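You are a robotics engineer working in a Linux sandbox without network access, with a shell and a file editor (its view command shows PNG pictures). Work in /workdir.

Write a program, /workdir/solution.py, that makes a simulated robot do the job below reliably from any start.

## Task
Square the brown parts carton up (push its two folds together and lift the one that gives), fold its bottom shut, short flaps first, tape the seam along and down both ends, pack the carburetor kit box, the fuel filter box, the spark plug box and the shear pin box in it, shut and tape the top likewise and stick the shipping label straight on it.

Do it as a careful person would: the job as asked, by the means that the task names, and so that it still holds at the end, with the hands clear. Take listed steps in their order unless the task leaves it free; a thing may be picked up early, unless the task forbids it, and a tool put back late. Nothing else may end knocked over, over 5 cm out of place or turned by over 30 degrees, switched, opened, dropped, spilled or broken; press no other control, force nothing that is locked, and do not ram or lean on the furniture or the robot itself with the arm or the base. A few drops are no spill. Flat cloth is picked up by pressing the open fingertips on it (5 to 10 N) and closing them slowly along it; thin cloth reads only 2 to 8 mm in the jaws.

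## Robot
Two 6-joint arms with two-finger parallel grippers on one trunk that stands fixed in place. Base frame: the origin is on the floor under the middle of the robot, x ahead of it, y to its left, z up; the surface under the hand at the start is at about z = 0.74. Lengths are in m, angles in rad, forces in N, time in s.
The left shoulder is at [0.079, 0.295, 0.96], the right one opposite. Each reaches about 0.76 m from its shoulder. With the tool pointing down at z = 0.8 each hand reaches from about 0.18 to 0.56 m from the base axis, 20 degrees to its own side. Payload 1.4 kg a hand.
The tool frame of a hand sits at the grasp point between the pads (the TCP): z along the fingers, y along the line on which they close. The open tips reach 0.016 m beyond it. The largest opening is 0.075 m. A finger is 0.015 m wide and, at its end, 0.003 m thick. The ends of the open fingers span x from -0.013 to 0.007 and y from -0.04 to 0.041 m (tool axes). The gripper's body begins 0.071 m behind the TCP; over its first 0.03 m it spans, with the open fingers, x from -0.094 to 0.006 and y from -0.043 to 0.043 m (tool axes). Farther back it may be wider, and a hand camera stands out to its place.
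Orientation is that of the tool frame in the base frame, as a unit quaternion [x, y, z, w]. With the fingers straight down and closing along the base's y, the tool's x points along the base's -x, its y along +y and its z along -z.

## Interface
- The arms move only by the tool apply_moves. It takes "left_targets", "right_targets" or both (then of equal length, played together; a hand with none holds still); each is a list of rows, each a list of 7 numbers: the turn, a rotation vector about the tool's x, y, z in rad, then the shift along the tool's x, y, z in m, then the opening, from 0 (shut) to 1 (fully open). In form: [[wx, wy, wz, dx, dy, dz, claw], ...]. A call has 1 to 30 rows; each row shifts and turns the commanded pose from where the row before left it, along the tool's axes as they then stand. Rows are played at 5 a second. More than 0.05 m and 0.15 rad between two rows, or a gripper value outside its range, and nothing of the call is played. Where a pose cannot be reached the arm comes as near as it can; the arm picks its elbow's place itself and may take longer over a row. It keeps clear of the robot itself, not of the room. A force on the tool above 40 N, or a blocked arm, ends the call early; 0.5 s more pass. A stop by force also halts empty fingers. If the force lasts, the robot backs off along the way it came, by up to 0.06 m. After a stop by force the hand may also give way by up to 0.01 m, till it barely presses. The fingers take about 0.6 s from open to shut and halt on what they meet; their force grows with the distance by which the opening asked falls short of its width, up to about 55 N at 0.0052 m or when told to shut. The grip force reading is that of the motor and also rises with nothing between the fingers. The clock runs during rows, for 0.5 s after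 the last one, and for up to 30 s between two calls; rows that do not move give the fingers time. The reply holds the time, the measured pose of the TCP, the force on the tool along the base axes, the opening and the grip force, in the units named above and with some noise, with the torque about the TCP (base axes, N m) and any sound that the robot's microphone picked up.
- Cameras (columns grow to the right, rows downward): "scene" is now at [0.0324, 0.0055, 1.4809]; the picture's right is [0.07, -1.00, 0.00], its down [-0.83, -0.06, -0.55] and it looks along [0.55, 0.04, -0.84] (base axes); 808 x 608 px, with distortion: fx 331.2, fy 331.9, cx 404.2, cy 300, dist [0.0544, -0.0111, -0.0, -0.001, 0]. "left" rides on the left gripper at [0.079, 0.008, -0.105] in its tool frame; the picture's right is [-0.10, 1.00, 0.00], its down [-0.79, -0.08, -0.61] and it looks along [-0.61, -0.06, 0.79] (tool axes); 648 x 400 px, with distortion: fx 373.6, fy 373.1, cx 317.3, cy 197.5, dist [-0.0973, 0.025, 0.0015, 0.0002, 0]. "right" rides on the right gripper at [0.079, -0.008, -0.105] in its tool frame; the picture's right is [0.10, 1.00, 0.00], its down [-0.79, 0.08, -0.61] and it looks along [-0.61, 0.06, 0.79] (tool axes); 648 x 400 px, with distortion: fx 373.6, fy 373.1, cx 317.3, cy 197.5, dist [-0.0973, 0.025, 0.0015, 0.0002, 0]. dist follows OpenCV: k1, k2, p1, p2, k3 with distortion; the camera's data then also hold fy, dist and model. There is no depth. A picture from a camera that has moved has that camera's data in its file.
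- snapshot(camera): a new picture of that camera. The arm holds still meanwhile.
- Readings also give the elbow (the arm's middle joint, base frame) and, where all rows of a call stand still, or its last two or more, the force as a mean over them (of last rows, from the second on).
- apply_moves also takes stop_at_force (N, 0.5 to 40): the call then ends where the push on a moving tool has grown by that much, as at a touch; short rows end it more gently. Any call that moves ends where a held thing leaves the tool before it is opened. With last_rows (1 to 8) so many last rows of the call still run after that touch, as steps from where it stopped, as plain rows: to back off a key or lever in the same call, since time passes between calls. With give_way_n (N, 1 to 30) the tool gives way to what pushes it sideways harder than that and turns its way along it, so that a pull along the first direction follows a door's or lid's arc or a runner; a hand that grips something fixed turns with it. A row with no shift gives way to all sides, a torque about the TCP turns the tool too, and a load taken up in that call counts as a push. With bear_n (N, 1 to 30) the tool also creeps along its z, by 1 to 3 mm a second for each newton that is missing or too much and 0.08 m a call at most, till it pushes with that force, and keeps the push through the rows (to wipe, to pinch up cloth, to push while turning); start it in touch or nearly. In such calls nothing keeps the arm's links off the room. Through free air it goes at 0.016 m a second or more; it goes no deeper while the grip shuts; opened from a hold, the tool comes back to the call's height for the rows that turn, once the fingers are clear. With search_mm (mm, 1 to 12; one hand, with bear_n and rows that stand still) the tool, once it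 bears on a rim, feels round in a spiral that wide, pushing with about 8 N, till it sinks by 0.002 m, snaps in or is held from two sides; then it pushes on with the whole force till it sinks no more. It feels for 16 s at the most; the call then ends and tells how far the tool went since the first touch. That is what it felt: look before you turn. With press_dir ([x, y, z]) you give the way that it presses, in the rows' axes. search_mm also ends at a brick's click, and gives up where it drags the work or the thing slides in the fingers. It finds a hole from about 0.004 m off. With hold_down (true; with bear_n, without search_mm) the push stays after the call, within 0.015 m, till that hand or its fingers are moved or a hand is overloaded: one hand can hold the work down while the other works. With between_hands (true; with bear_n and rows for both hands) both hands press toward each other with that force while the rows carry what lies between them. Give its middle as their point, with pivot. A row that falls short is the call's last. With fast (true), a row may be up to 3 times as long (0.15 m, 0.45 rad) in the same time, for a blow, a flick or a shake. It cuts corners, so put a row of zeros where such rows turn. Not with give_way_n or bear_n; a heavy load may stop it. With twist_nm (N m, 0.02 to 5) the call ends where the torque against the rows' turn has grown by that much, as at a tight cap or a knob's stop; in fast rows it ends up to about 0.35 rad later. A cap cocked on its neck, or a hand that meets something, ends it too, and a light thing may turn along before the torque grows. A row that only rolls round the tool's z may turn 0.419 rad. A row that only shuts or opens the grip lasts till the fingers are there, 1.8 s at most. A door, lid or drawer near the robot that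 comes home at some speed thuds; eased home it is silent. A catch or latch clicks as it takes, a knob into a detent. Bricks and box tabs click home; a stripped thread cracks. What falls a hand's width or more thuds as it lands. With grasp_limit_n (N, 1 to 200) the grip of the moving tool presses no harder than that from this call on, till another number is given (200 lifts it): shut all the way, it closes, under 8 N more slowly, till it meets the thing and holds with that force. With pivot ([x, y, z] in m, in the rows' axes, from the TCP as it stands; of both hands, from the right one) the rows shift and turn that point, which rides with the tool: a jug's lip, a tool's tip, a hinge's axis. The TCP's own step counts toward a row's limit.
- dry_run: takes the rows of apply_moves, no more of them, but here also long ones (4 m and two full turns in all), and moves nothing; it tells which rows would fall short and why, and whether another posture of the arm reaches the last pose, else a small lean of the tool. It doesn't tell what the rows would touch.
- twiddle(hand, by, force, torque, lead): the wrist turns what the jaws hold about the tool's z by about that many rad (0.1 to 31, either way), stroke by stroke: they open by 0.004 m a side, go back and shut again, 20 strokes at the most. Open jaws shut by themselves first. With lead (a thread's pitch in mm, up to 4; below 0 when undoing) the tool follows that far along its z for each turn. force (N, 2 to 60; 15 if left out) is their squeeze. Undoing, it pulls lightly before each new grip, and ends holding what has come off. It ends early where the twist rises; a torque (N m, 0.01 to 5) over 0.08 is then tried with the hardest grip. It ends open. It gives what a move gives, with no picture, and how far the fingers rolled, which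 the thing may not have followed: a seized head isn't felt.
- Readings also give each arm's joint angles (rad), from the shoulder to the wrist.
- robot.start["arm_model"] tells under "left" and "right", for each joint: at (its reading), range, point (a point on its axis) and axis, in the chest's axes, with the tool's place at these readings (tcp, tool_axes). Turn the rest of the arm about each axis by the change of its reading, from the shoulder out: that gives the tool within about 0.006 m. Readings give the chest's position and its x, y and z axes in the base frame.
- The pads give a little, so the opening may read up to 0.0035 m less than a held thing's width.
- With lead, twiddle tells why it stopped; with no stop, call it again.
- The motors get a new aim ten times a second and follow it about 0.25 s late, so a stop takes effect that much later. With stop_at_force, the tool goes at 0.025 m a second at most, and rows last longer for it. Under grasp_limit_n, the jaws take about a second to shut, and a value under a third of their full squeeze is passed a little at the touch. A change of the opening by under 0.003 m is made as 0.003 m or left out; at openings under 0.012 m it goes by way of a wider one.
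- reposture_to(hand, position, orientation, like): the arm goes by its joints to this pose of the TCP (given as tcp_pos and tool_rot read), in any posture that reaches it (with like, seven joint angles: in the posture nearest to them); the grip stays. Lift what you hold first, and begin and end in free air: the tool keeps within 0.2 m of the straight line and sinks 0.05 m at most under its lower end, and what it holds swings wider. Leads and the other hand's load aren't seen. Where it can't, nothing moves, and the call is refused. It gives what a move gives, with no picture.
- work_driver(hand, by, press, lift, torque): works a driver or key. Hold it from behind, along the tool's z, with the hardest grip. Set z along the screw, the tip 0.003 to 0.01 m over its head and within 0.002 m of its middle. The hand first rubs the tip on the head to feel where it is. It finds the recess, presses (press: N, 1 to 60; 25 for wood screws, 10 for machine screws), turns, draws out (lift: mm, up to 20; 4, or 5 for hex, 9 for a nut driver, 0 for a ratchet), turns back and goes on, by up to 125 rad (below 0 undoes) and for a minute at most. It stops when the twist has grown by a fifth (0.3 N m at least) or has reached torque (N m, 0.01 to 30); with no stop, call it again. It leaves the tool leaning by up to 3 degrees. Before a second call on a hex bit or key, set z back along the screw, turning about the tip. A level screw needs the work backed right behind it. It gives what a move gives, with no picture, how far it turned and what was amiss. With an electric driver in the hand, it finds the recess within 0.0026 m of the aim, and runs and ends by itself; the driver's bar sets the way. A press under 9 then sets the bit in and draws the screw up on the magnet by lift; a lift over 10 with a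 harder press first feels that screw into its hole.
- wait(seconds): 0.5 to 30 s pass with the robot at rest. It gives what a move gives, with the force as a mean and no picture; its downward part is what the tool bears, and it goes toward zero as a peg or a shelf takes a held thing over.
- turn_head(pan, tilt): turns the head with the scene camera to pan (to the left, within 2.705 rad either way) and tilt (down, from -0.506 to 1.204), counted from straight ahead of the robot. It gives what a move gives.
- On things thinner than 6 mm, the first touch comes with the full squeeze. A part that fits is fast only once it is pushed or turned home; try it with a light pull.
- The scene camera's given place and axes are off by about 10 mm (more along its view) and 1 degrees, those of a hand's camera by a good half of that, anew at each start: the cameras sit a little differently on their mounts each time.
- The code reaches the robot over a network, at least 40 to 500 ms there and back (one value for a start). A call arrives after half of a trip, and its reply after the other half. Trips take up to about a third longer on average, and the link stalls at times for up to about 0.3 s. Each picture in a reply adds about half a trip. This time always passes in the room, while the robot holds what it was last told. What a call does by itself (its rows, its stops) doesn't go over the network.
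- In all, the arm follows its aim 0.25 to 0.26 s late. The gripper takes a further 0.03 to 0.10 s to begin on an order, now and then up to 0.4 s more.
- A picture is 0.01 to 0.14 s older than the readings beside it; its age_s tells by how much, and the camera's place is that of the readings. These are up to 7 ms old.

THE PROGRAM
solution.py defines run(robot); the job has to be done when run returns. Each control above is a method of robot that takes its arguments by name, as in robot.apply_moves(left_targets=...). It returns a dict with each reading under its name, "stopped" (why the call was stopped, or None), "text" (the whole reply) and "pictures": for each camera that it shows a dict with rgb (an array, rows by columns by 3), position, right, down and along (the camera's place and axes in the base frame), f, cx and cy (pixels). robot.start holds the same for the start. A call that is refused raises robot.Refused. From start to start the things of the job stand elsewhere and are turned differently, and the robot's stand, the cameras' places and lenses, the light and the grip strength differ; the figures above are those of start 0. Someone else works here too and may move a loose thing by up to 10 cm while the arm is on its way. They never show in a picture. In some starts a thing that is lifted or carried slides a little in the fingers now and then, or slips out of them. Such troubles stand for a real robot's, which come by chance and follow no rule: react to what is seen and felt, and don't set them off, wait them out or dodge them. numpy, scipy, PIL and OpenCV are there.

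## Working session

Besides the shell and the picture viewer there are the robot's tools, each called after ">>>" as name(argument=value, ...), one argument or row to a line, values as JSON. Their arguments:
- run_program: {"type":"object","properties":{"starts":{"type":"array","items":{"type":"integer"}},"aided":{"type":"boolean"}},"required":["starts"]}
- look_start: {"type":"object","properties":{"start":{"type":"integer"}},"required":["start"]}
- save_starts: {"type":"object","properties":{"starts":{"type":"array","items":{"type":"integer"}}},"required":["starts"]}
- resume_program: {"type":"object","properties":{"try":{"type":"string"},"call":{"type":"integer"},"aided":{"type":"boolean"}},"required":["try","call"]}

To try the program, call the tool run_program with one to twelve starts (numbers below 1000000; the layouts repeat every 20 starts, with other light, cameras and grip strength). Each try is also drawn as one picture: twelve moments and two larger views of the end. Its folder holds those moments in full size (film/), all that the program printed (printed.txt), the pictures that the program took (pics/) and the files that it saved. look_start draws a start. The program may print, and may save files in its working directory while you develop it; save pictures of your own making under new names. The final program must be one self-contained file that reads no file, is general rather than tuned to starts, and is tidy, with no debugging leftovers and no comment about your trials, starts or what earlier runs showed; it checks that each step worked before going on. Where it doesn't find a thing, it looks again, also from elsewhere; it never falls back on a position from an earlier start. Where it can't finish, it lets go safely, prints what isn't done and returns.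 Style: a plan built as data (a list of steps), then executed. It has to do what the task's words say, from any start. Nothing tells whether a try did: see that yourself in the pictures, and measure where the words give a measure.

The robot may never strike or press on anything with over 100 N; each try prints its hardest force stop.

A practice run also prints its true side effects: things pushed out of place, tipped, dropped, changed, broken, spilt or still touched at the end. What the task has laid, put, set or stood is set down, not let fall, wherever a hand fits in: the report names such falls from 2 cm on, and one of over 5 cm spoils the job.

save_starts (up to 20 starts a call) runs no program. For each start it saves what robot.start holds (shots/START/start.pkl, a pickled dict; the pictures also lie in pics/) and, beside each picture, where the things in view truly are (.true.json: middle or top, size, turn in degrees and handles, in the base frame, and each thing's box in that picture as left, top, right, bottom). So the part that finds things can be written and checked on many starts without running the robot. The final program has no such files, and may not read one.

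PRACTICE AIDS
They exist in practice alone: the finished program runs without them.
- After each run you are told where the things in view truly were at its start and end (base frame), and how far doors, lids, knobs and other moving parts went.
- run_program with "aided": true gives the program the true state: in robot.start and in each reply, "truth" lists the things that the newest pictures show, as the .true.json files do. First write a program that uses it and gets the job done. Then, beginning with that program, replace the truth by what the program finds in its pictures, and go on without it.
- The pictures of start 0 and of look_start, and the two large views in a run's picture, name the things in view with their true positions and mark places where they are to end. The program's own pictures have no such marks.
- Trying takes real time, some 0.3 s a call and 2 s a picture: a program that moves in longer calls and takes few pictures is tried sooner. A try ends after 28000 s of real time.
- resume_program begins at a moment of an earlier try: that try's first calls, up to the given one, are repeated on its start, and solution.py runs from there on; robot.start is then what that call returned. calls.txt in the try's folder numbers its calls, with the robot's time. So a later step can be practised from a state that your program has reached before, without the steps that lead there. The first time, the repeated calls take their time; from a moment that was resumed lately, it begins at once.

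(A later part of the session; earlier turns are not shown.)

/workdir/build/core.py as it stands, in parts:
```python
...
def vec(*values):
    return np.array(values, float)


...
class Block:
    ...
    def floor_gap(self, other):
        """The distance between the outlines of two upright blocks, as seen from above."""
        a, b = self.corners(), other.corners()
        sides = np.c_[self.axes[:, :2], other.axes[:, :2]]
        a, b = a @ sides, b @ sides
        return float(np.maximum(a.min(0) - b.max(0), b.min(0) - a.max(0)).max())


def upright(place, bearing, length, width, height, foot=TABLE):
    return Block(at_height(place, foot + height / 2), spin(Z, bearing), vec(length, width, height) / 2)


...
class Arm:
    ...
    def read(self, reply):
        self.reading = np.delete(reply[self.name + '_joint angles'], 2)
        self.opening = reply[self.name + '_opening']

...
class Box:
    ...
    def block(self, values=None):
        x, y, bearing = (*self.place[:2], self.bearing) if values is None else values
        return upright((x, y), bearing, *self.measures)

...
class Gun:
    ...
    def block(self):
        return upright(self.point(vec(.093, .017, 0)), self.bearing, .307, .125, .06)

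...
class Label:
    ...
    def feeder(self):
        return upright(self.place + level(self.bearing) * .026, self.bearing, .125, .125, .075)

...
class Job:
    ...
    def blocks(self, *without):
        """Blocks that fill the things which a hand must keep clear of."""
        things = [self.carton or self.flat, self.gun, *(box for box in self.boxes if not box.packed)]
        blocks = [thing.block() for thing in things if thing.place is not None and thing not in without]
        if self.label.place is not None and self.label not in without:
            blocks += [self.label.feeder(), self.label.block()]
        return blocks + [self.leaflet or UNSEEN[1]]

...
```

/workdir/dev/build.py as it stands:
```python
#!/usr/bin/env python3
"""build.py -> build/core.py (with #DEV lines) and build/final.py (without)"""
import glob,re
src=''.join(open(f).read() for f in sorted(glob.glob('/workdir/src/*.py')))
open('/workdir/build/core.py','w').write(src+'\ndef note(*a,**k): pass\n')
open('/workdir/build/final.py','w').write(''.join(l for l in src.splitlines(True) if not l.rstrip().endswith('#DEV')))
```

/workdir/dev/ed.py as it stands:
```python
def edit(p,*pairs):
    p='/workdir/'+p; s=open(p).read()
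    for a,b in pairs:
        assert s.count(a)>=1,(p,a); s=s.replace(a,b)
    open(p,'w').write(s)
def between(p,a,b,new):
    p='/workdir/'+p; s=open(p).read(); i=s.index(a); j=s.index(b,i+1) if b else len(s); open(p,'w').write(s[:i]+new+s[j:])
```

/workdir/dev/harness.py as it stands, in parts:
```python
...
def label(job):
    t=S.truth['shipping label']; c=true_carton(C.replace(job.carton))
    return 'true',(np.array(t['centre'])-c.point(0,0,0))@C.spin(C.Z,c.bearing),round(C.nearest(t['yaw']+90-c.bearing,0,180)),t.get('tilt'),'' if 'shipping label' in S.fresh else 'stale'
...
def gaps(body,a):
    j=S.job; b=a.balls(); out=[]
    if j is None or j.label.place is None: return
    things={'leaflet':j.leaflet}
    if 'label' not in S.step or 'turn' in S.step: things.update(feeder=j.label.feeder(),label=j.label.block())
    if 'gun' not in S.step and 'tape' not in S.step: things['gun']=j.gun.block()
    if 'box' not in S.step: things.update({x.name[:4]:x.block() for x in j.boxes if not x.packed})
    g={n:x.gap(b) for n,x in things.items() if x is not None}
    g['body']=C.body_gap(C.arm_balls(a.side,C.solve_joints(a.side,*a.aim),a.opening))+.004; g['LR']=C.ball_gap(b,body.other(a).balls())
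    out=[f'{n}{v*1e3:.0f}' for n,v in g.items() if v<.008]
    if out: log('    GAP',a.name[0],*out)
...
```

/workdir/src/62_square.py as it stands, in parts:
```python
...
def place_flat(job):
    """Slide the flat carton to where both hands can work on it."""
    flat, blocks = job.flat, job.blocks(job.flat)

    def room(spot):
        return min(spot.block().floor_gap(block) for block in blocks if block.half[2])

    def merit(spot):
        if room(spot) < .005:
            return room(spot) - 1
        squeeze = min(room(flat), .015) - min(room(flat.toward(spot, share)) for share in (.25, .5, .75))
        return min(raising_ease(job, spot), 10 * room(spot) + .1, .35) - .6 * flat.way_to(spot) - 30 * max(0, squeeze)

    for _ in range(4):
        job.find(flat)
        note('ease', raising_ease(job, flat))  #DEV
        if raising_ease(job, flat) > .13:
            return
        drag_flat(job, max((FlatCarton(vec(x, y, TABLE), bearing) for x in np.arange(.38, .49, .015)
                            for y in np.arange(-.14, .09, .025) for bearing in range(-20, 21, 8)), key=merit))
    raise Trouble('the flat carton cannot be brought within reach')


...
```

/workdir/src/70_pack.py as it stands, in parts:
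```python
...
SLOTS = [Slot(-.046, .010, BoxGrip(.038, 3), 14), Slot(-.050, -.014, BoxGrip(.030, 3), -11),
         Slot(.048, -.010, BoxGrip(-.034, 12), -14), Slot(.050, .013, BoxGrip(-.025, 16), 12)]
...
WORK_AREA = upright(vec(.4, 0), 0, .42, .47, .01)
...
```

```bash
cd /workdir && cat src/70_pack.py; sed -n '/^class FlatCarton/,/^class /p' src/50_things.py | head -70
```

```text
# ---------------------------------------------------------------------------------------------
# The boxes
# ---------------------------------------------------------------------------------------------

@dataclass
class BoxGrip:
    """A grip across a box: the fingertips' distance from its middle, the hand's tilt and its depth."""
    along: float
    tilt: float
    depth: float = .013

    def tip(self, box):
        return vec(self.along, 0, box.measures[2] / 2 - self.depth)

    def goal(self, box, middle, axes, grip=0):
        return Goal(middle + axes @ self.tip(box), axes @ tool(0, self.tilt), grip)

    def lying(self, box, rise=0., grip=0):
        return self.goal(box, box.block().middle + Z * rise, spin(Z, box.bearing), grip)

    def load(self, box):
        length, width, height = box.measures
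        balls = np.concatenate([ball_row(vec(height - length, side, 0) / 2, vec(length - height, side, 0) / 2,
                                         height / 2, 4) for side in (height - width, width - height)])
        return Load(np.c_[(balls[:, :3] - self.tip(box)) @ tool(0, self.tilt) + TIP, balls[:, 3]])


@dataclass
class Slot:
    """A box's place on the carton's floor: its middle along the seam, and its inner side across."""
    along: float
    across: float
    hold: BoxGrip
    lean: float


# The hand only fits into the middle of the carton, so it holds each box by an end, and leans.
SLOTS = [Slot(-.046, .010, BoxGrip(.038, 3), 14), Slot(-.050, -.014, BoxGrip(.030, 3), -11),
         Slot(.048, -.010, BoxGrip(-.034, 12), -14), Slot(.050, .013, BoxGrip(-.025, 16), 12)]


ANY_GRIPS = [BoxGrip(along, tilt, .018) for along in (0, -.025, .025) for tilt in (0, 10, 20, 30, 40, 45, 50)]
WORK_AREA = upright(vec(.4, 0), 0, .42, .47, .01)


def grip_ease(job, box, hold, lying):
    blocks = [block.grown(-.009) if block.half.min() > .01 else block for block in job.blocks(box)]
    return min(.25, *(job.body.left.comfort(hold.lying(lying, rise, 1), blocks) for rise in (0, .04)))


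def best_grip(job, box, holds):
    """The easiest of these grips on a box as it lies: its ease, the grip and the box's bearing."""
    turns = [replace(box, bearing=nearest(box.bearing + flip, 0)) for flip in (0, 180)]
    return max(((grip_ease(job, box, hold, turned), hold, turned.bearing) for hold in holds for turned in turns),
               key=lambda each: each[0] - .001 * each[1].tilt - abs(each[1].along) - 1e-4 * abs(each[2]))


def see_box(body, box, find):
    """Where the left hand's camera sees a box, and its bearing."""
    body.wait(.5)
    seen = replace(box)
    fit = find(seen, body.look(body.left))
    bearing = nearest(seen.bearing, box.bearing, 180)
    note('box', seen.place - box.place, float(bearing - box.bearing), fit and (round(fit.cover * 100), round(fit.seen * 100)), DEV.box_error(seen))  #DEV
    if not fit or size(seen.place - box.place) > .027 or abs(bearing - box.bearing) > 15:
        raise Trouble(f'the {box.name} is not where it was')
    return seen.place, bearing


def check_grip(arm, box):
    if abs(arm.opening - box.measures[1] + .001) > .005:
        raise Trouble(f'the {box.name} is not between the fingers')


def grip_box(job, box, hold, bearing):
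    """Look at a box from close by, take it and lift it off the table."""
    body, left = job.body, job.body.left
    box.bearing = bearing
    views = [replace(hold, along=along).lying(box, .075, 1) for along in (-.015, 0, hold.along)]
    job.travel(left, max(views, key=lambda goal: min(.2, left.comfort(goal))))
    box.place, box.bearing = see_box(body, box, Box.find)
    body.go(left, left.ease(hold.lying(box, .055, 1)), hold.lying(box, .035, 1), step=.015)
    shift, lengthwise = see_box(body, box, Box.refine)[0] - box.place, level(box.bearing)
    box.place = box.place + shift - lengthwise * (shift @ lengthwise) / 2
    trim = body.creep(left, *[hold.lying(box, rise, 1) for rise in (.032, .024, .014, .006, 0)])
    body.set_grip(left, 0, grasp_limit_n=15)
    check_grip(left, box)
    left.load, left.put_back = hold.load(box), partial(put_box, job, box, hold, replace(box))
    body.go(left, hold.lying(box, .015).shifted(trim), left.ease(hold.lying(box, .05)), step=.012)


def put_box(job, box, hold, spot):
    """Set the held box down on the table."""
    body, left = job.body, job.body.left
    job.travel(left, hold.lying(spot, .05), box)
    trim = body.creep(left, *[hold.lying(spot, rise) for rise in (.025, .012, .004, -.003)])
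    body.release(left, 1)
    box.place, box.bearing = spot.place, spot.bearing
    body.go(left, hold.lying(box, .03, 1).shifted(trim), left.ease(hold.lying(box, .08, 1)), step=.015)
    job.park(left)


def free_spot(job, box, hold):
    """A spot out of the way, from which a box is easy to pack."""
    blocks, packing = job.blocks(box), SLOTS[job.boxes.index(box)].hold
    spots = [replace(box, place=vec(x, y, TABLE), bearing=bearing) for x in np.arange(.3, .54, .03)
             for y in np.arange(.27, .52, .03) for bearing in (-30, 0, 30)]

    def merit(spot):
        room = min(.045 + spot.block().floor_gap(WORK_AREA), *(spot.block().floor_gap(block) for block in blocks))
        if room < .02 or not job.on_table(spot.block().grown(vec(.02, .02, 0))):
            return -1
        return min(4 * room, grip_ease(job, box, hold, spot), grip_ease(job, box, packing, spot)) - .1 * size(
            spot.place - box.place)

    best = max(spots, key=merit)
    if merit(best) < 0:
        raise Trouble(f'there is no room for the {box.name}')
    return best


def move_box(job, box):
    job.find(box)
    _, hold, bearing = best_grip(job, box, ANY_GRIPS)
    spot = free_spot(job, box, hold)
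    note('move', box.name, _, hold.along, hold.tilt, spot.place, spot.bearing)  #DEV
    grip_box(job, box, hold, bearing)
    check_grip(job.body.left, box)
    put_box(job, box, hold, spot)
    job.find(box)


def clear_work_area(job):
    for box in sorted(job.boxes, key=lambda box: -box.place[1]):
        if box.block().floor_gap(WORK_AREA) < 0:
            move_box(job, box)


def spread_near_flap(job):
    """Bend the near flap outward, out of the way of the hand's camera. The right hand holds the far one."""
    body, carton = job.body, keep_in_place(job)
    left, right = body.arms
    fold = Fold(left, carton.point(-.107, 0, -.008), -carton.along, {0: (carton.bearing, 20, 0)}, 1, .048)
    pinch = Goal(carton.point(.107, 0, .035), tool(carton.bearing + 90, 35), .8)
    job.travel(left, fold.beside(-.035, .11, 0))
    job.travel(right, pinch.shifted(Z * .08))
    body.move({left: [fold.beside(-.035, .045, 0)], right: [pinch]}, step=.015)
    body.set_grip(right, 0, grasp_limit_n=200)
    right.put_back = partial(body.release, right, pinch.grip)
    if not .0012 < right.opening < .009:
        raise Trouble('the far flap is not between the fingers')
    body.go(left, fold.goal(-5, 2 * fold.inward), step=.012)
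    turn_flaps(body, [fold], 60, right.here(push=-3 * Z))
    body.wait(4)
    body.look()  #DEV
    body.move({left: [fold.goal(30), fold.beside(0, .06, 0), fold.beside(0, .11, 0)], right: [right.here()]}, step=.02)
    right.put_back()
    body.go(right, pinch.shifted(Z * .08), step=.02)
    job.park()
    if job.see_carton([-35, 0, 0, 0]).flaps[0] > -25:
        raise Trouble('the near flap does not stay out of the way')


def pack(job, number):
    """Set a box down in its slot in the carton."""
    body, left, box, slot = job.body, job.body.left, job.boxes[number], SLOTS[number]
    carton = keep_in_place(job)
    job.find(box)
    if best_grip(job, box, [slot.hold])[0] < .14:
        move_box(job, box)
    _, hold, bearing = best_grip(job, box, [slot.hold])
    grip_box(job, box, hold, bearing)
    _, width, height = box.measures
    side = math.copysign(1, slot.across)

    def held(rise, grip=0):
        free = np.clip((rise - .045) / .05, 0, 1)
        axes = spin(Z, carton.bearing) @ spin(X, slot.lean * (1 - free))
        edge = carton.point(slot.along * (1 - .2 * free), slot.across * (1 - free) - side * width / 2 * free, 0)
        middle = at_height(edge, TABLE + 2 * Carton.BOARD + rise) + axes @ vec(0, side * width, height) / 2
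        return left.ease(hold.goal(box, middle, axes, grip), .1)

    job.travel(left, held(.24), box)
    check_grip(left, box)
    body.go(left, *[held(rise) for rise in (.19, .16, .13, .1)], step=.02)
    trim = body.creep(left, *[held(rise) for rise in (.075, .055, .04, .025, .01, -.002)])
    body.look(left)  #DEV
    note('down', left.point() - held(0).place, DEV.box_in_hand(left, box))  #DEV
    loose = (width + .008) / WIDEST
    body.release(left, loose)
    box.packed = True
    body.go(left, held(.02, loose).shifted(trim), *[held(rise, loose) for rise in (.045, .07, .1, .13)], step=.015)
    body.look(left)  #DEV
    body.go(left, *[held(rise, loose) for rise in (.16, .19, .23)])
    job.park(left)
    job.see_carton()
    note('packed', DEV.packed(job))  #DEV


class FlatCarton:
    """The folded carton. The bearing points from its bottom flaps to its top flaps."""
    place: np.ndarray = None
    bearing: float = 0.
    name = 'flat carton'

    def block(self, values=None):
        x, y, bearing = (*self.place[:2], self.bearing) if values is None else values
        return upright((x, y), bearing, .256, .361, .009)

    @property
    def middle(self):
        return self.place

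    def point(self, ahead, left, up):
        return self.place + spin(Z, self.bearing) @ vec(ahead, left, up)

    def way_to(self, spot):
        return size(spot.place - self.place) + abs(spot.bearing - self.bearing) / 500

    def toward(self, spot, share):
        """Part way to a spot. It turns late, when it is clear of its old neighbours."""
        return FlatCarton(self.place + (spot.place - self.place) * share,
                          self.bearing + (spot.bearing - self.bearing) * share ** 2)

    def find(self, view, blocks=()):
        evidence = np.minimum(tinted(view, BROWN), -tinted(view, GUN_COLOURS))
        fit = search(view, cv2.morphologyEx(evidence, cv2.MORPH_CLOSE, np.ones((5, 5))),
                     lambda values: [self.block(values).corners()], TABLE + .009, range(-90, 90, 6),
                     hidden(view, blocks))
        if fit:
            self.place, self.bearing = at_height(fit.values, TABLE), nearest(fit.values[2], 0, 180)
        return fit


@dataclass(eq=False)
class Carton:
```

```bash
cd /workdir && dev/py <<'E'
from ed import *
edit('dev/harness.py',("if j is None or j.label.place is None: return","if j is None or any(x.place is None for x in (j.label,j.gun,*j.boxes)): return"))
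edit('src/70_pack.py',("WORK_AREA = upright(vec(.4, 0), 0, .42, .47, .01)\n",""),
 ("def grip_ease(",'''def work_area(job):
    """The part of the table on which the carton is handled. It gives way to the label's feeder."""
    areas = [upright(vec(.4, aside), 0, .42, .47, .01) for aside in np.arange(0, .081, .01)]
    return max(areas, key=lambda area: min(-.025, area.floor_gap(job.label.feeder())))


def grip_ease('''),
 ("blocks, packing = job.blocks(box), SLOTS","blocks, area, packing = job.blocks(box), work_area(job), SLOTS"),
 ("spot.block().floor_gap(WORK_AREA)","spot.block().floor_gap(area)"),
 ("box.block().floor_gap(WORK_AREA)","box.block().floor_gap(work_area(job))"))
edit('src/62_square.py',("min(room(flat), .015) - min","min(room(flat), room(spot), .015) - min"),
 ("np.arange(-.14, .09, .025) for bearing in range(-20, 21, 8)","np.arange(-.14, .09, .02) for bearing in range(-18, 19, 6)"))
E
python3 dev/build.py; dev/lg 082_start7 9 9 230 | head -16 | cut -c1-230; dev/lg 082_start10 10 10 170 | head -28
```

```text
### 082_start7
TROUBLE 7 Trouble('a long flap is not creased')
@ fold_long_flaps:1662 < carry_out:2441
TROUBLE 7 Trouble('a long flap is not creased')
@ fold_long_flaps:1662 < carry_out:2441
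== 9 take the tape gun for the bottom (call 323, t 566)
#324 look scene >carton [369,-112] -172m -552m [90.7,91.0,53.9,51.5] 98 (err [-3,6] 1 true 90,89,53,53)
#325 look scene >carton [369,-111] -240m -385m [90.0,89.8,53.6,51.6] 98 (err [-3,6] 1 true 90,89,53,53)
#326 L 366,16,850 e4,-1,7 o12 | C[377,-41,869]y179t90 fbf53 lw87 btf0
#327 R 364,-242,846 e2,-2,3 o9 | C[372,-118,869]y179t90 btf2
#328 L 366,15,828 e4,-2,6 o19 R 363,-242,824 e1,-1,2 o19 | lw0
#329 L 363,6,828 e-3,33,-12 o74 R 362,-227,825 e3,-21,-4 o74 | C[372,-115,869]y179t90 rbf89 btf0
#330 look scene >span 157m
#331 L 359,6,834 e-6,33,-25 o74 R 360,-229,833 e0,-23,-14 o74 | C[370,-116,876]y180t90 >span 157m
#332 L 412,42,842 e6,32,-10 o74 R 351,-186,839 e-12,-24,-16 o74 | C[392,-78,883]y166t90 >span 158m
#333 L 465,65,843 e22,30,-4 o74 R 340,-138,838 e-27,-29,-27 o74 | C[412,-44,883]y149t91
### 082_start10
TROUBLE 7 Trouble('a long flap is not creased')
@ fold_long_flaps:1662 < carry_out:2441
TROUBLE 7 Trouble('a long flap is not creased')
@ fold_long_flaps:1662 < carry_out:2441
== 10 tape the bottom (call 378, t 659)
#379 L 350,3,1014 e-5,4,-1 o75 | fbf39 btf0
#380 L 353,6,935 e31,-27,49 o75 | C[418,-41,869]y147t90 bbf81 btf2 fbf76 rbf90 lw0
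#381 L 351,1,926 e34,-34,52 o31 | C[418,-40,869]y147t90 bbf90 fbf90 lbf90 btf0 >straddle [-4,0,0]
#382 look scene
#383 R 570,-123,1137 e3,-5,-50 o22
#384 L 351,1,926 e34,-34,52 o31 R 570,-121,1060 e-6,-1,-31 o22 >roller [151,-1,-37] [148,3,-42] [0,-4]
#385 R 551,-109,1037 e-4,-4,-40 o22 >roller [127,-2,-59] [127,0,-64] [2,-1]
#386 R 546,-104,1043 e-1,-6,-38 o22 >roller [122,-1,-54] [122,2,-58] [3,0]
#387 R 541,-102,1045 e3,-10,-36 o22 >roller [121,1,-53] [120,4,-56] [2,0]
#388 L 351,3,925 e9,-14,38 o31 R 547,-104,1049 e39,-31,1 o22 >roller [124,2,-48] [120,1,-55] [1,-3]
#389 R 546,-107,1049 e39,-29,4 o22 >roller [122,2,-48] [121,-2,-55] [0,-5]
#390 L 351,3,925 e7,-12,37 o31 R 545,-111,1046 e43,-31,6 o22 >roller [121,1,-51] [121,-5,-58] [-1,-6]
#391 L 351,3,925 e6,-11,36 o31 R 544,-114,1042 e48,-33,5 o22 >roller [121,0,-55] [122,-8,-63] [-2,-5]
#392 L 351,3,925 e4,-9,35 o31 R 543,-117,1038 e52,-34,3 o22 >roller [120,-1,-58] [120,-14,-65] [-1,-3]
print: Trying to tape the bottom: the tape does not take on the far end.
TROUBLE 10 Trouble('the tape does not take on the far end')
@ start:1835 < tape:1912 < carry_out:2441
#393 look scene
#394 L 350,3,999 e-1,0,-5 o31
#395 R 489,-88,1085 e0,-4,-34 o22
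#396 L 258,503,1029 e-2,3,-1 o75
#397 R 336,-384,803 e-1,9,-4 o22
```

```bash
cd /workdir && cat > /tmp/first.py <<'E'
import sys,glob,re
for run in sys.argv[1:]:
  for d in sorted(glob.glob(f'/workdir/runs/{run}_*'),key=lambda s:int(s.rsplit('start')[1])):
    L=open(d+'/log.txt').read().split('\n'); on=False
    for i,l in enumerate(L):
        if l.startswith('== '):
            on=' tape the ' in l and 'check' not in l and 'take' not in l; out=[]; n=0; step=l.split()[1]
        if on and l.strip().startswith('roller'):
            m=re.findall(r'\[([-\d,]+)\]',l); n+=1
            h=L[i-1] if not L[i-1].startswith('    ') else L[i-2]
            if n>=4: out.append((m[1] if len(m)>2 else '?')+('*'*h.count('rip')))
        if on and (l.strip().startswith('bias') or l.startswith('TROUBLE')):
            print(d.split('/')[-1][4:].replace('start','s'),step,' '.join(out),'FAIL' if l.startswith('TR') else ''); on=False
E
python3 /tmp/first.py 082 | cut -c1-260; dev/lg 082_start7 9 9 230 | grep -E "confirm|find" | head
```

```text
s0 10 122,-5,-51 122,-9,-50* 120,-11,-48 122,-11,-40 120,-10,-33* 120,-10,-17* 120,-7,-9 120,-8,-4 112,-2,10 94,-6,14 82,-10,14* 
s1 10 120,1,-50 121,-4,-49* 121,-3,-47 122,-4,-38 122,-1,-31* 120,-1,-16* 121,0,-9 123,0,-4 108,8,14 84,3,14* 
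s9 10 122,0,-53 121,-3,-51 121,-4,-53* 121,-7,-50 122,-7,-45 123,-8,-37* 121,-5,-19 122,-4,-14* 121,-5,-8 123,-4,-1 115,1,10 95,0,14 91,1,14* 
s10 10 120,4,-56 120,1,-55 121,-2,-55 121,-5,-58 122,-8,-63 120,-14,-65 FAIL
s10 10 120,-1,-53 122,-3,-53* 121,-5,-50 120,-5,-43 122,-6,-37* 121,-3,-21 122,-1,-13* 122,-3,-6 122,-3,-2 110,6,13 87,0,14 78,-2,14* 
s12 10 120,-6,-58 121,-8,-53 121,-7,-53* 122,-7,-53 120,-8,-46 120,-8,-39 120,-7,-23* 122,-8,-16* 121,-5,-9 120,-6,-2 116,-3,6 102,-1,14 90,-5,14** 
s14 10 121,0,-52 123,0,-50* 122,-1,-48 121,-3,-41 120,-4,-35* 121,0,-19 121,-1,-13* 121,0,-6 120,3,4 110,6,13* 90,4,14* 
s16 10 121,-9,-51 120,-6,-51 122,-10,-50 122,-12,-54 121,-15,-55 121,-18,-57 119,-20,-60 FAIL
s16 10 123,9,-54 120,8,-51 120,5,-50 121,7,-51 120,-2,-60 120,-4,-61 120,-6,-62 FAIL
s16 10  FAIL
s16 10 122,-11,-51 121,-10,-48 121,-14,-46 122,-17,-53 122,-17,-52 FAIL
#341 look scene >find tape gun ([504,-417,769] -96.8 80 100)
#343 look scene >confirm tape gun ([13,19,0] 4.3 76 61)
@ confirm:1218 < grip_gun:1702 < take_gun:1905 < carry_out:2441
#351 look scene >find tape gun ([505,-417,769] -97.4 80 100)
#353 look scene >confirm tape gun ([13,19,0] 4.6 76 62)
@ confirm:1218 < grip_gun:1702 < take_gun:1905 < carry_out:2441
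#361 look scene >find tape gun ([504,-417,769] -96.9 80 100)
#363 look scene >confirm tape gun ([13,18,0] 4.6 75 62)
@ confirm:1218 < grip_gun:1702 < take_gun:1905 < carry_out:2441
#371 look scene >find tape gun ([504,-417,769] -97.0 80 100)
```

```bash
cd /workdir && sed -i "s/out.append((m\[1\] if len(m)>2 else '?')/out.append((m[1]+'('+m[0].split(',')[2]+')' if len(m)>2 else '?')/" /tmp/first.py && python3 /tmp/first.py 082 | cut -c1-110; ls runs/082_start7/v34[0-9]*; python3 dev/views.py 2 2 420,150,808,450 runs/082_start7/v341_scene.pkl runs/082_start7/v343_scene.pkl; sed -n '/^class Gun/,/^def /p' src/50_things.py | head -80
```

```text
s0 10 122,-5,-51(-52) 122,-9,-50(-49)* 120,-11,-48(-48) 122,-11,-40(-39) 120,-10,-33(-34)* 120,-10,-17(-17)* 1
s1 10 120,1,-50(-53) 121,-4,-49(-50)* 121,-3,-47(-47) 122,-4,-38(-39) 122,-1,-31(-31)* 120,-1,-16(-18)* 121,0,
s9 10 122,0,-53(-52) 121,-3,-51(-49) 121,-4,-53(-50)* 121,-7,-50(-46) 122,-7,-45(-40) 123,-8,-37(-33)* 121,-5,
s10 10 120,4,-56(-53) 120,1,-55(-48) 121,-2,-55(-48) 121,-5,-58(-51) 122,-8,-63(-55) 120,-14,-65(-58) FAIL
s10 10 120,-1,-53(-52) 122,-3,-53(-49)* 121,-5,-50(-46) 120,-5,-43(-40) 122,-6,-37(-34)* 121,-3,-21(-17) 122,-
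s12 10 120,-6,-58(-53) 121,-8,-53(-49) 121,-7,-53(-47)* 122,-7,-53(-47) 120,-8,-46(-40) 120,-8,-39(-33) 120,-7
s14 10 121,0,-52(-53) 123,0,-50(-49)* 122,-1,-48(-46) 121,-3,-41(-39) 120,-4,-35(-33)* 121,0,-19(-17) 121,-1,-
s16 10 121,-9,-51(-51) 120,-6,-51(-50) 122,-10,-50(-46) 122,-12,-54(-51) 121,-15,-55(-51) 121,-18,-57(-52) 119
s16 10 123,9,-54(-53) 120,8,-51(-51) 120,5,-50(-46) 121,7,-51(-47) 120,-2,-60(-56) 120,-4,-61(-57) 120,-6,-62(
s16 10  FAIL
s16 10 122,-11,-51(-53) 121,-10,-48(-50) 121,-14,-46(-45) 122,-17,-53(-53) 122,-17,-52(-51) FAIL
runs/082_start7/v340_scene.pkl
runs/082_start7/v341_scene.pkl
runs/082_start7/v343_scene.pkl
runs/082_start7/v344_scene.pkl
class Gun:
    """The tape gun. Its own axes: x from the handle's middle to the roller, z up as it lies."""
    place: np.ndarray = None
    bearing: float = 0.
    name = 'tape gun'
    HEIGHT = TABLE + .029
    ROLL = vec(.1244, .024, 0)
    ROLLER = vec(.231, -.032, 0)
    BALANCE, WEIGHT = vec(.11, .01, 0), 4.5
    SOLIDS = (Block(NOTHING, np.eye(3), vec(.06, .011, .015)).corners(),
              ROLL + [level(angle) * .054 + Z * z for angle in range(0, 360, 20) for z in (-.025, .025)])

    def point(self, own):
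        return self.place + spin(Z, self.bearing) @ own

    @property
    def middle(self):
        return self.point(self.ROLL)

    def block(self):
        return upright(self.point(vec(.093, .017, 0)), self.bearing, .307, .125, .06)

    def find(self, view, blocks=()):
        def shape(values):
            return [at_height(values, self.HEIGHT) + (solid - self.ROLL) @ spin(Z, values[2]).T for solid in self.SOLIDS]

        fit = search(view, tinted(view, GUN_COLOURS), shape, self.HEIGHT, range(0, 360, 4),
                     hidden(view, blocks), thickest, .7)
        if fit:
            self.bearing = nearest(fit.values[2], -50)
            self.place = at_height(fit.values, self.HEIGHT) - spin(Z, self.bearing) @ self.ROLL
        return fit


@dataclass(eq=False)
class Label:
    """The label, lying level. The bearing points away from the end that overhangs its feeder."""
    place: np.ndarray = None
    bearing: float = 0.
    height: float = TABLE + .075
    name = 'shipping label'
    LENGTH, WIDTH = .114, .076

    def block(self, values=None):
        x, y, bearing = (*self.place[:2], self.bearing) if values is None else values
        return upright((x, y), bearing, self.LENGTH, self.WIDTH, 0, self.height)

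    def shape(self, values):
        return [self.block(values).corners()]

    def feeder(self):
        return upright(self.place + level(self.bearing) * .026, self.bearing, .125, .125, .075)

    @staticmethod
    def evidence(view):
        _, saturation, brightness = cv2.split(balanced(view))
        white = np.minimum((brightness - 1.35) / .25, (.25 - saturation) / .05).clip(-1, 1)
        return without_lettering(view, white)

    def find(self, view, blocks=()):
        fit = search(view, self.evidence(view), self.shape, self.height, range(0, 180, 15), hidden(view, blocks))
        if fit:
            self.place = at_height(fit.values, self.height)
            self.bearing = nearest(fit.values[2], heading(self.place) / 2, 180)
        return fit

    def refine(self, view):
        """Fit it again, near where it is thought to be."""
        fit = Fit(view, self.evidence(view), self.shape, [(*self.place[:2], self.bearing)], (.008, .008, 5), hidden(view))
        self.place, self.bearing = at_height(fit.values, self.height), fit.values[2]
        return fit


@dataclass(eq=False)
class FlatCarton:
    """The folded carton. The bearing points from its bottom flaps to its top flaps."""
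    place: np.ndarray = None
    bearing: float = 0.
    name = 'flat carton'
```

View /workdir/pics/a.png

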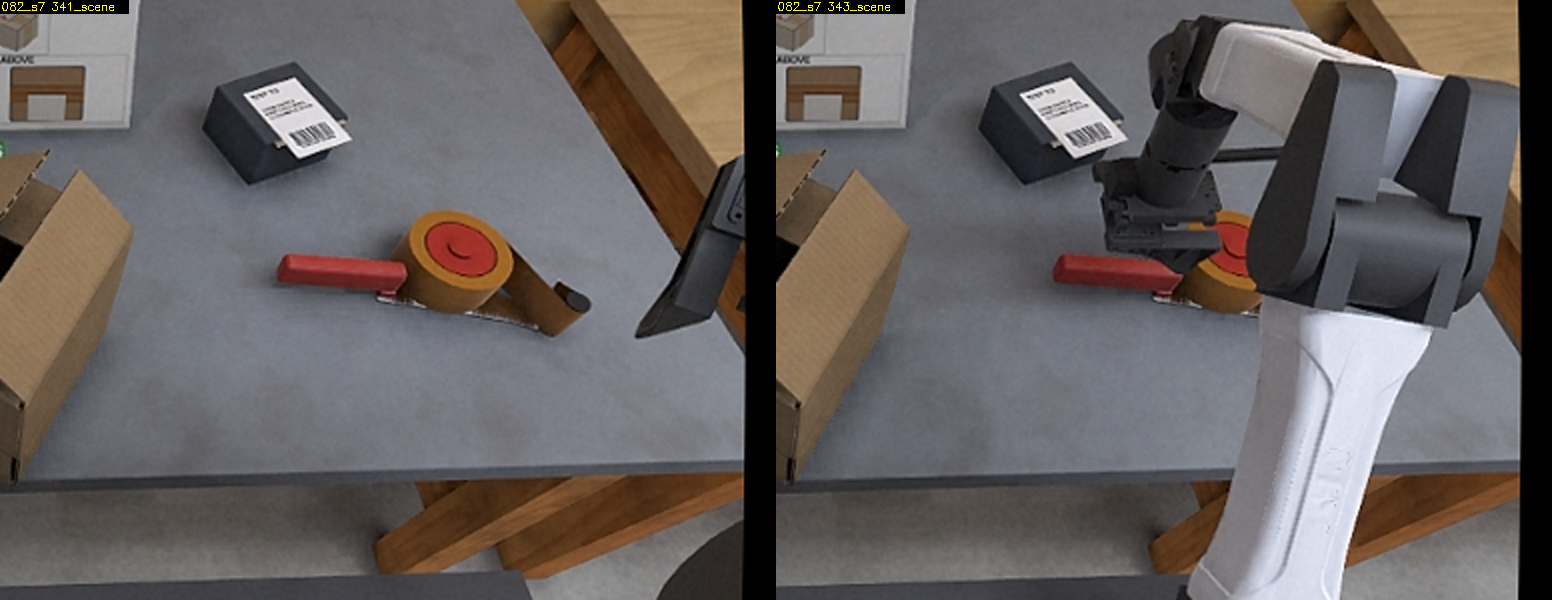

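```bash
cd /workdir && sed -n '1,/^class Gun/p' src/50_things.py
```

```text
# ---------------------------------------------------------------------------------------------
# The things, and how to find them
# ---------------------------------------------------------------------------------------------

# Colours after balancing on the grey table: least and greatest hue, and the saturation at an edge.
BROWN = (22, 40, .22)
ORANGE = (20, 40, .56)
RED = (-18, 14, .33)
GUN_COLOURS = (-18, 40, .52)


def balanced(view):
    """Hue, saturation and brightness, such that the table is grey and of brightness 1."""
    if not hasattr(view, 'hsv'):
        spots = np.array([(x, y, TABLE) for x in np.arange(.25, .62, .01) for y in np.arange(-.6, .5, .01)])
        u, v = view.pixels(spots).round().astype(int).T
        seen = (u >= 0) & (u < view.rgb.shape[1]) & (v >= 0) & (v < view.rgb.shape[0])
        colours = view.rgb[v[seen], u[seen]][~hidden(view)[v[seen], u[seen]]] + 1.
        colours = colours[np.ptp(colours, axis=1) < .3 * colours.max(1)]
        grey = np.median(colours, axis=0) if len(colours) > 20 else vec(115, 115, 115)
        view.hsv = cv2.cvtColor(((view.rgb + 1.) / grey).astype(np.float32), cv2.COLOR_RGB2HSV)
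    return view.hsv


def outline(view, points):
    return cv2.convexHull(view.pixels(points).astype(np.float32))[:, 0]


def hidden(view, blocks=()):
    """The pixels that the robot or these blocks may cover."""
    mask = np.zeros(view.rgb.shape[:2], np.uint8)
    depths = (view.robot[:, :3] - view.place) @ view.axes[:, 2]
    for pixel, radius, depth in zip(view.pixels(view.robot[:, :3]), view.robot[:, 3], depths):
        if depth > .03:
            slant = math.hypot(1, size(view.slopes(pixel)) / 2)
            cv2.circle(mask, pixel.astype(int).tolist(), int((radius + .003) * slant / depth * view.focus[0] + 2), 1, -1)
    for block in [*blocks, *([] if view.side else [BASE_PLATE])]:
        cv2.fillConvexPoly(mask, outline(view, block.corners()).round().astype(np.int32), 1)
    return mask > 0


def tinted(view, colour):
    """For each pixel, from 1 where it has this colour to -1 where it has not."""
    low, high, edge = colour
    hue, saturation, brightness = cv2.split(balanced(view))
    inside = (high - low) / 2 - np.abs(nearest(hue, (low + high) / 2) - (low + high) / 2)
    return np.minimum.reduce([(saturation - edge) / .12, inside / 3, (brightness - .2) / .05]).clip(-1, 1)


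def without_lettering(view, evidence):
    return cv2.morphologyEx(evidence, cv2.MORPH_CLOSE, np.ones((21, 21) if view.side else (7, 7)))


def patches(evidence, least=25):
    """The pixels of each connected patch, largest first."""
    mask = cv2.morphologyEx((evidence > 0).astype(np.uint8), cv2.MORPH_CLOSE, np.ones((3, 3), np.uint8))
    _, labels, stats, _ = cv2.connectedComponentsWithStats(mask)
    order = [n for n in np.argsort(-stats[:, cv2.CC_STAT_AREA]) if n and stats[n, cv2.CC_STAT_AREA] >= least]
    return [np.argwhere(labels == n)[:, ::-1] for n in order[:12]]


def within_reach(point):
    return -.05 < point[0] < .8 and abs(point[1]) < .75


class Fit:
    """Lays the outline of a shape over the evidence in a picture.

    A shape is a function from numbers to solids, each given by its corners. `cover` tells how well
    the pixels within the outline agree, `spill` how much of its border is of the same colour, and
    `seen` how much of it is in view.
    """

    def __init__(self, view, evidence, shape, starts, steps, unknown):
        self.view, self.shape = view, shape
        pixels = view.pixels(np.concatenate([solid for start in starts for solid in shape(start)]))
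        pad = 8 + .15 * np.ptp(pixels, axis=0).max()
        self.corner = np.floor(pixels.min(0) - pad).clip(-500, 1000)
        self.extent = np.ceil(pixels.max(0) + pad - self.corner).clip(1, 900).astype(int)
        self.zoom = float(np.clip(300 / self.extent.max(), .5, 4))
        self.known, self.evidence = self.cut(~unknown), self.cut(np.where(unknown, 0, evidence))
        self.values = self.refine(np.array(max(starts, key=self.score), float), steps)
        inside = self.draw(self.values) > 127
        border = (cv2.dilate(inside.astype(np.uint8), np.ones((17, 17), np.uint8)) > 0) & ~cv2.dilate(
            inside.astype(np.uint8), np.ones((7, 7), np.uint8)).astype(bool)
        self.seen = self.known[inside].sum() / max(1, inside.sum())
        self.cover = (self.evidence[inside] > 0).sum() / max(1, self.known[inside].sum())
        self.spill = (self.evidence[border] > 0).sum() / max(1, self.known[border].sum())
        self.quality = self.cover - self.spill if self.seen > .3 else 0

    def cut(self, picture):
        return cv2.warpAffine(picture.astype(np.float32), np.c_[np.eye(2), -self.corner] * self.zoom,
                              (self.extent * self.zoom).astype(int).tolist())

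    def polygon(self, solid):
        return (((outline(self.view, solid) - self.corner) * self.zoom).clip(-5000, 5000) * 16).astype(np.int32)

    def draw(self, values):
        mask = np.zeros(self.evidence.shape, np.uint8)
        for solid in self.shape(values):
            cv2.fillConvexPoly(mask, self.polygon(solid), 255, cv2.LINE_AA, 4)
        return mask

    def score(self, values):
        return float(np.vdot(self.draw(values).astype(np.float32), self.evidence)) / 255

    def refine(self, values, steps):
        for scale in (1, .3):
            simplex = values + np.r_[[np.zeros(len(steps))], np.diag(steps) * scale]
            values = minimize(lambda tried: -self.score(tried), values, method='Nelder-Mead', options=dict(
                initial_simplex=simplex, maxfev=50 * len(steps), xatol=1, fatol=.3)).x
        return values


class CartonFit(Fit):
    """A fit of faces that are each of even brightness; later faces cover earlier ones.

    The numbers are x, y, bearing, shear and the flaps' angles. The last five leave their
    expected values only for good evidence.
    """

    def __init__(self, view, evidence, shape, starts, steps, unknown):
        self.expected, self.shade = starts[0][3:], None
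        super().__init__(view, evidence, shape, starts, steps, unknown)

    def score(self, values):
        if self.shade is None:
            self.shade = self.cut(np.log(balanced(self.view)[..., 2] + .3))
        faces = np.zeros(self.evidence.shape, np.uint8)
        for n, face in enumerate(self.shape(values), 1):
            cv2.fillConvexPoly(faces, self.polygon(face), n, cv2.LINE_8, 4)
        counted = (faces > 0) & (self.known > .9)
        labels, shade = faces[counted], self.shade[counted]
        means = np.bincount(labels, shade) / np.bincount(labels).clip(1)
        uneven = np.minimum(np.abs(shade - means[labels]) * 1.5, .6).sum()
        surprise = 25 * np.log1p(((values[3:] - self.expected) / 8) ** 2).sum() + 10 * abs(values[3])
        return float(self.evidence[counted].sum() - uneven - surprise * self.zoom ** 2)

    def refine(self, values, steps):
        values = np.r_[super().refine(values, steps)[:4], values[4:]]
        for k in range(4, len(values)):
            values = max((np.r_[values[:k], angle, values[k + 1:]] for angle in range(-40, 100, 8)), key=self.score)
        return super().refine(values, steps)


def thickest(patch):
    """The pixel that lies deepest inside a patch."""
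    corner = patch.min(0) - 1
    mask = np.zeros(np.ptp(patch, axis=0) + 3, np.uint8)
    mask[tuple((patch - corner).T)] = 1
    return corner + np.unravel_index(cv2.distanceTransform(mask, cv2.DIST_L2, 5).argmax(), mask.shape)


def search(view, evidence, shape, height, bearings, unknown, centre=lambda patch: patch.mean(0), least=.65):
    """Fit a shape of x, y and bearing to each patch that may be it; returns the best fit or None."""
    fits = []
    for patch in patches(np.where(unknown, 0, evidence)):
        middle = view.on_level(centre(patch), height)[0]
        starts = [vec(*middle[:2], bearing) for bearing in bearings]
        expected = cv2.contourArea(outline(view, np.concatenate(shape(starts[0]))))
        if within_reach(middle) and .12 < len(patch) / max(expected, 1) < 2.5:
            fits.append(Fit(view, evidence, shape, starts, (.008, .008, 8), unknown))
    best = max(fits, key=lambda fit: fit.quality * min(1, fit.seen + .3), default=None)
    return best if best and best.quality > least else None


@dataclass(eq=False)
class Box:
    name: str
    measures: tuple
    colour: tuple
    place: np.ndarray = None
    bearing: float = 0.
    packed: bool = False

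    def block(self, values=None):
        x, y, bearing = (*self.place[:2], self.bearing) if values is None else values
        return upright((x, y), bearing, *self.measures)

    def shape(self, values):
        return [self.block(values).corners()]

    def evidence(self, view):
        return without_lettering(view, tinted(view, self.colour))

    def find(self, view, blocks=()):
        fit = search(view, self.evidence(view), self.shape, TABLE + self.measures[2] * .7, range(0, 180, 15),
                     hidden(view, blocks))
        if fit:
            self.place, self.bearing = at_height(fit.values, TABLE), fit.values[2]
        return fit

    def refine(self, view):
        """Fit it again, near where it is thought to be; a small part of it in view will do."""
        fit = Fit(view, self.evidence(view), self.shape, [(*self.place[:2], self.bearing)], (.008, .008, 5), hidden(view))
        self.place, self.bearing = at_height(fit.values, TABLE), fit.values[2]
        return fit if fit.seen > .1 and fit.cover - fit.spill > .6 else None


@dataclass(eq=False)
class Gun:
```

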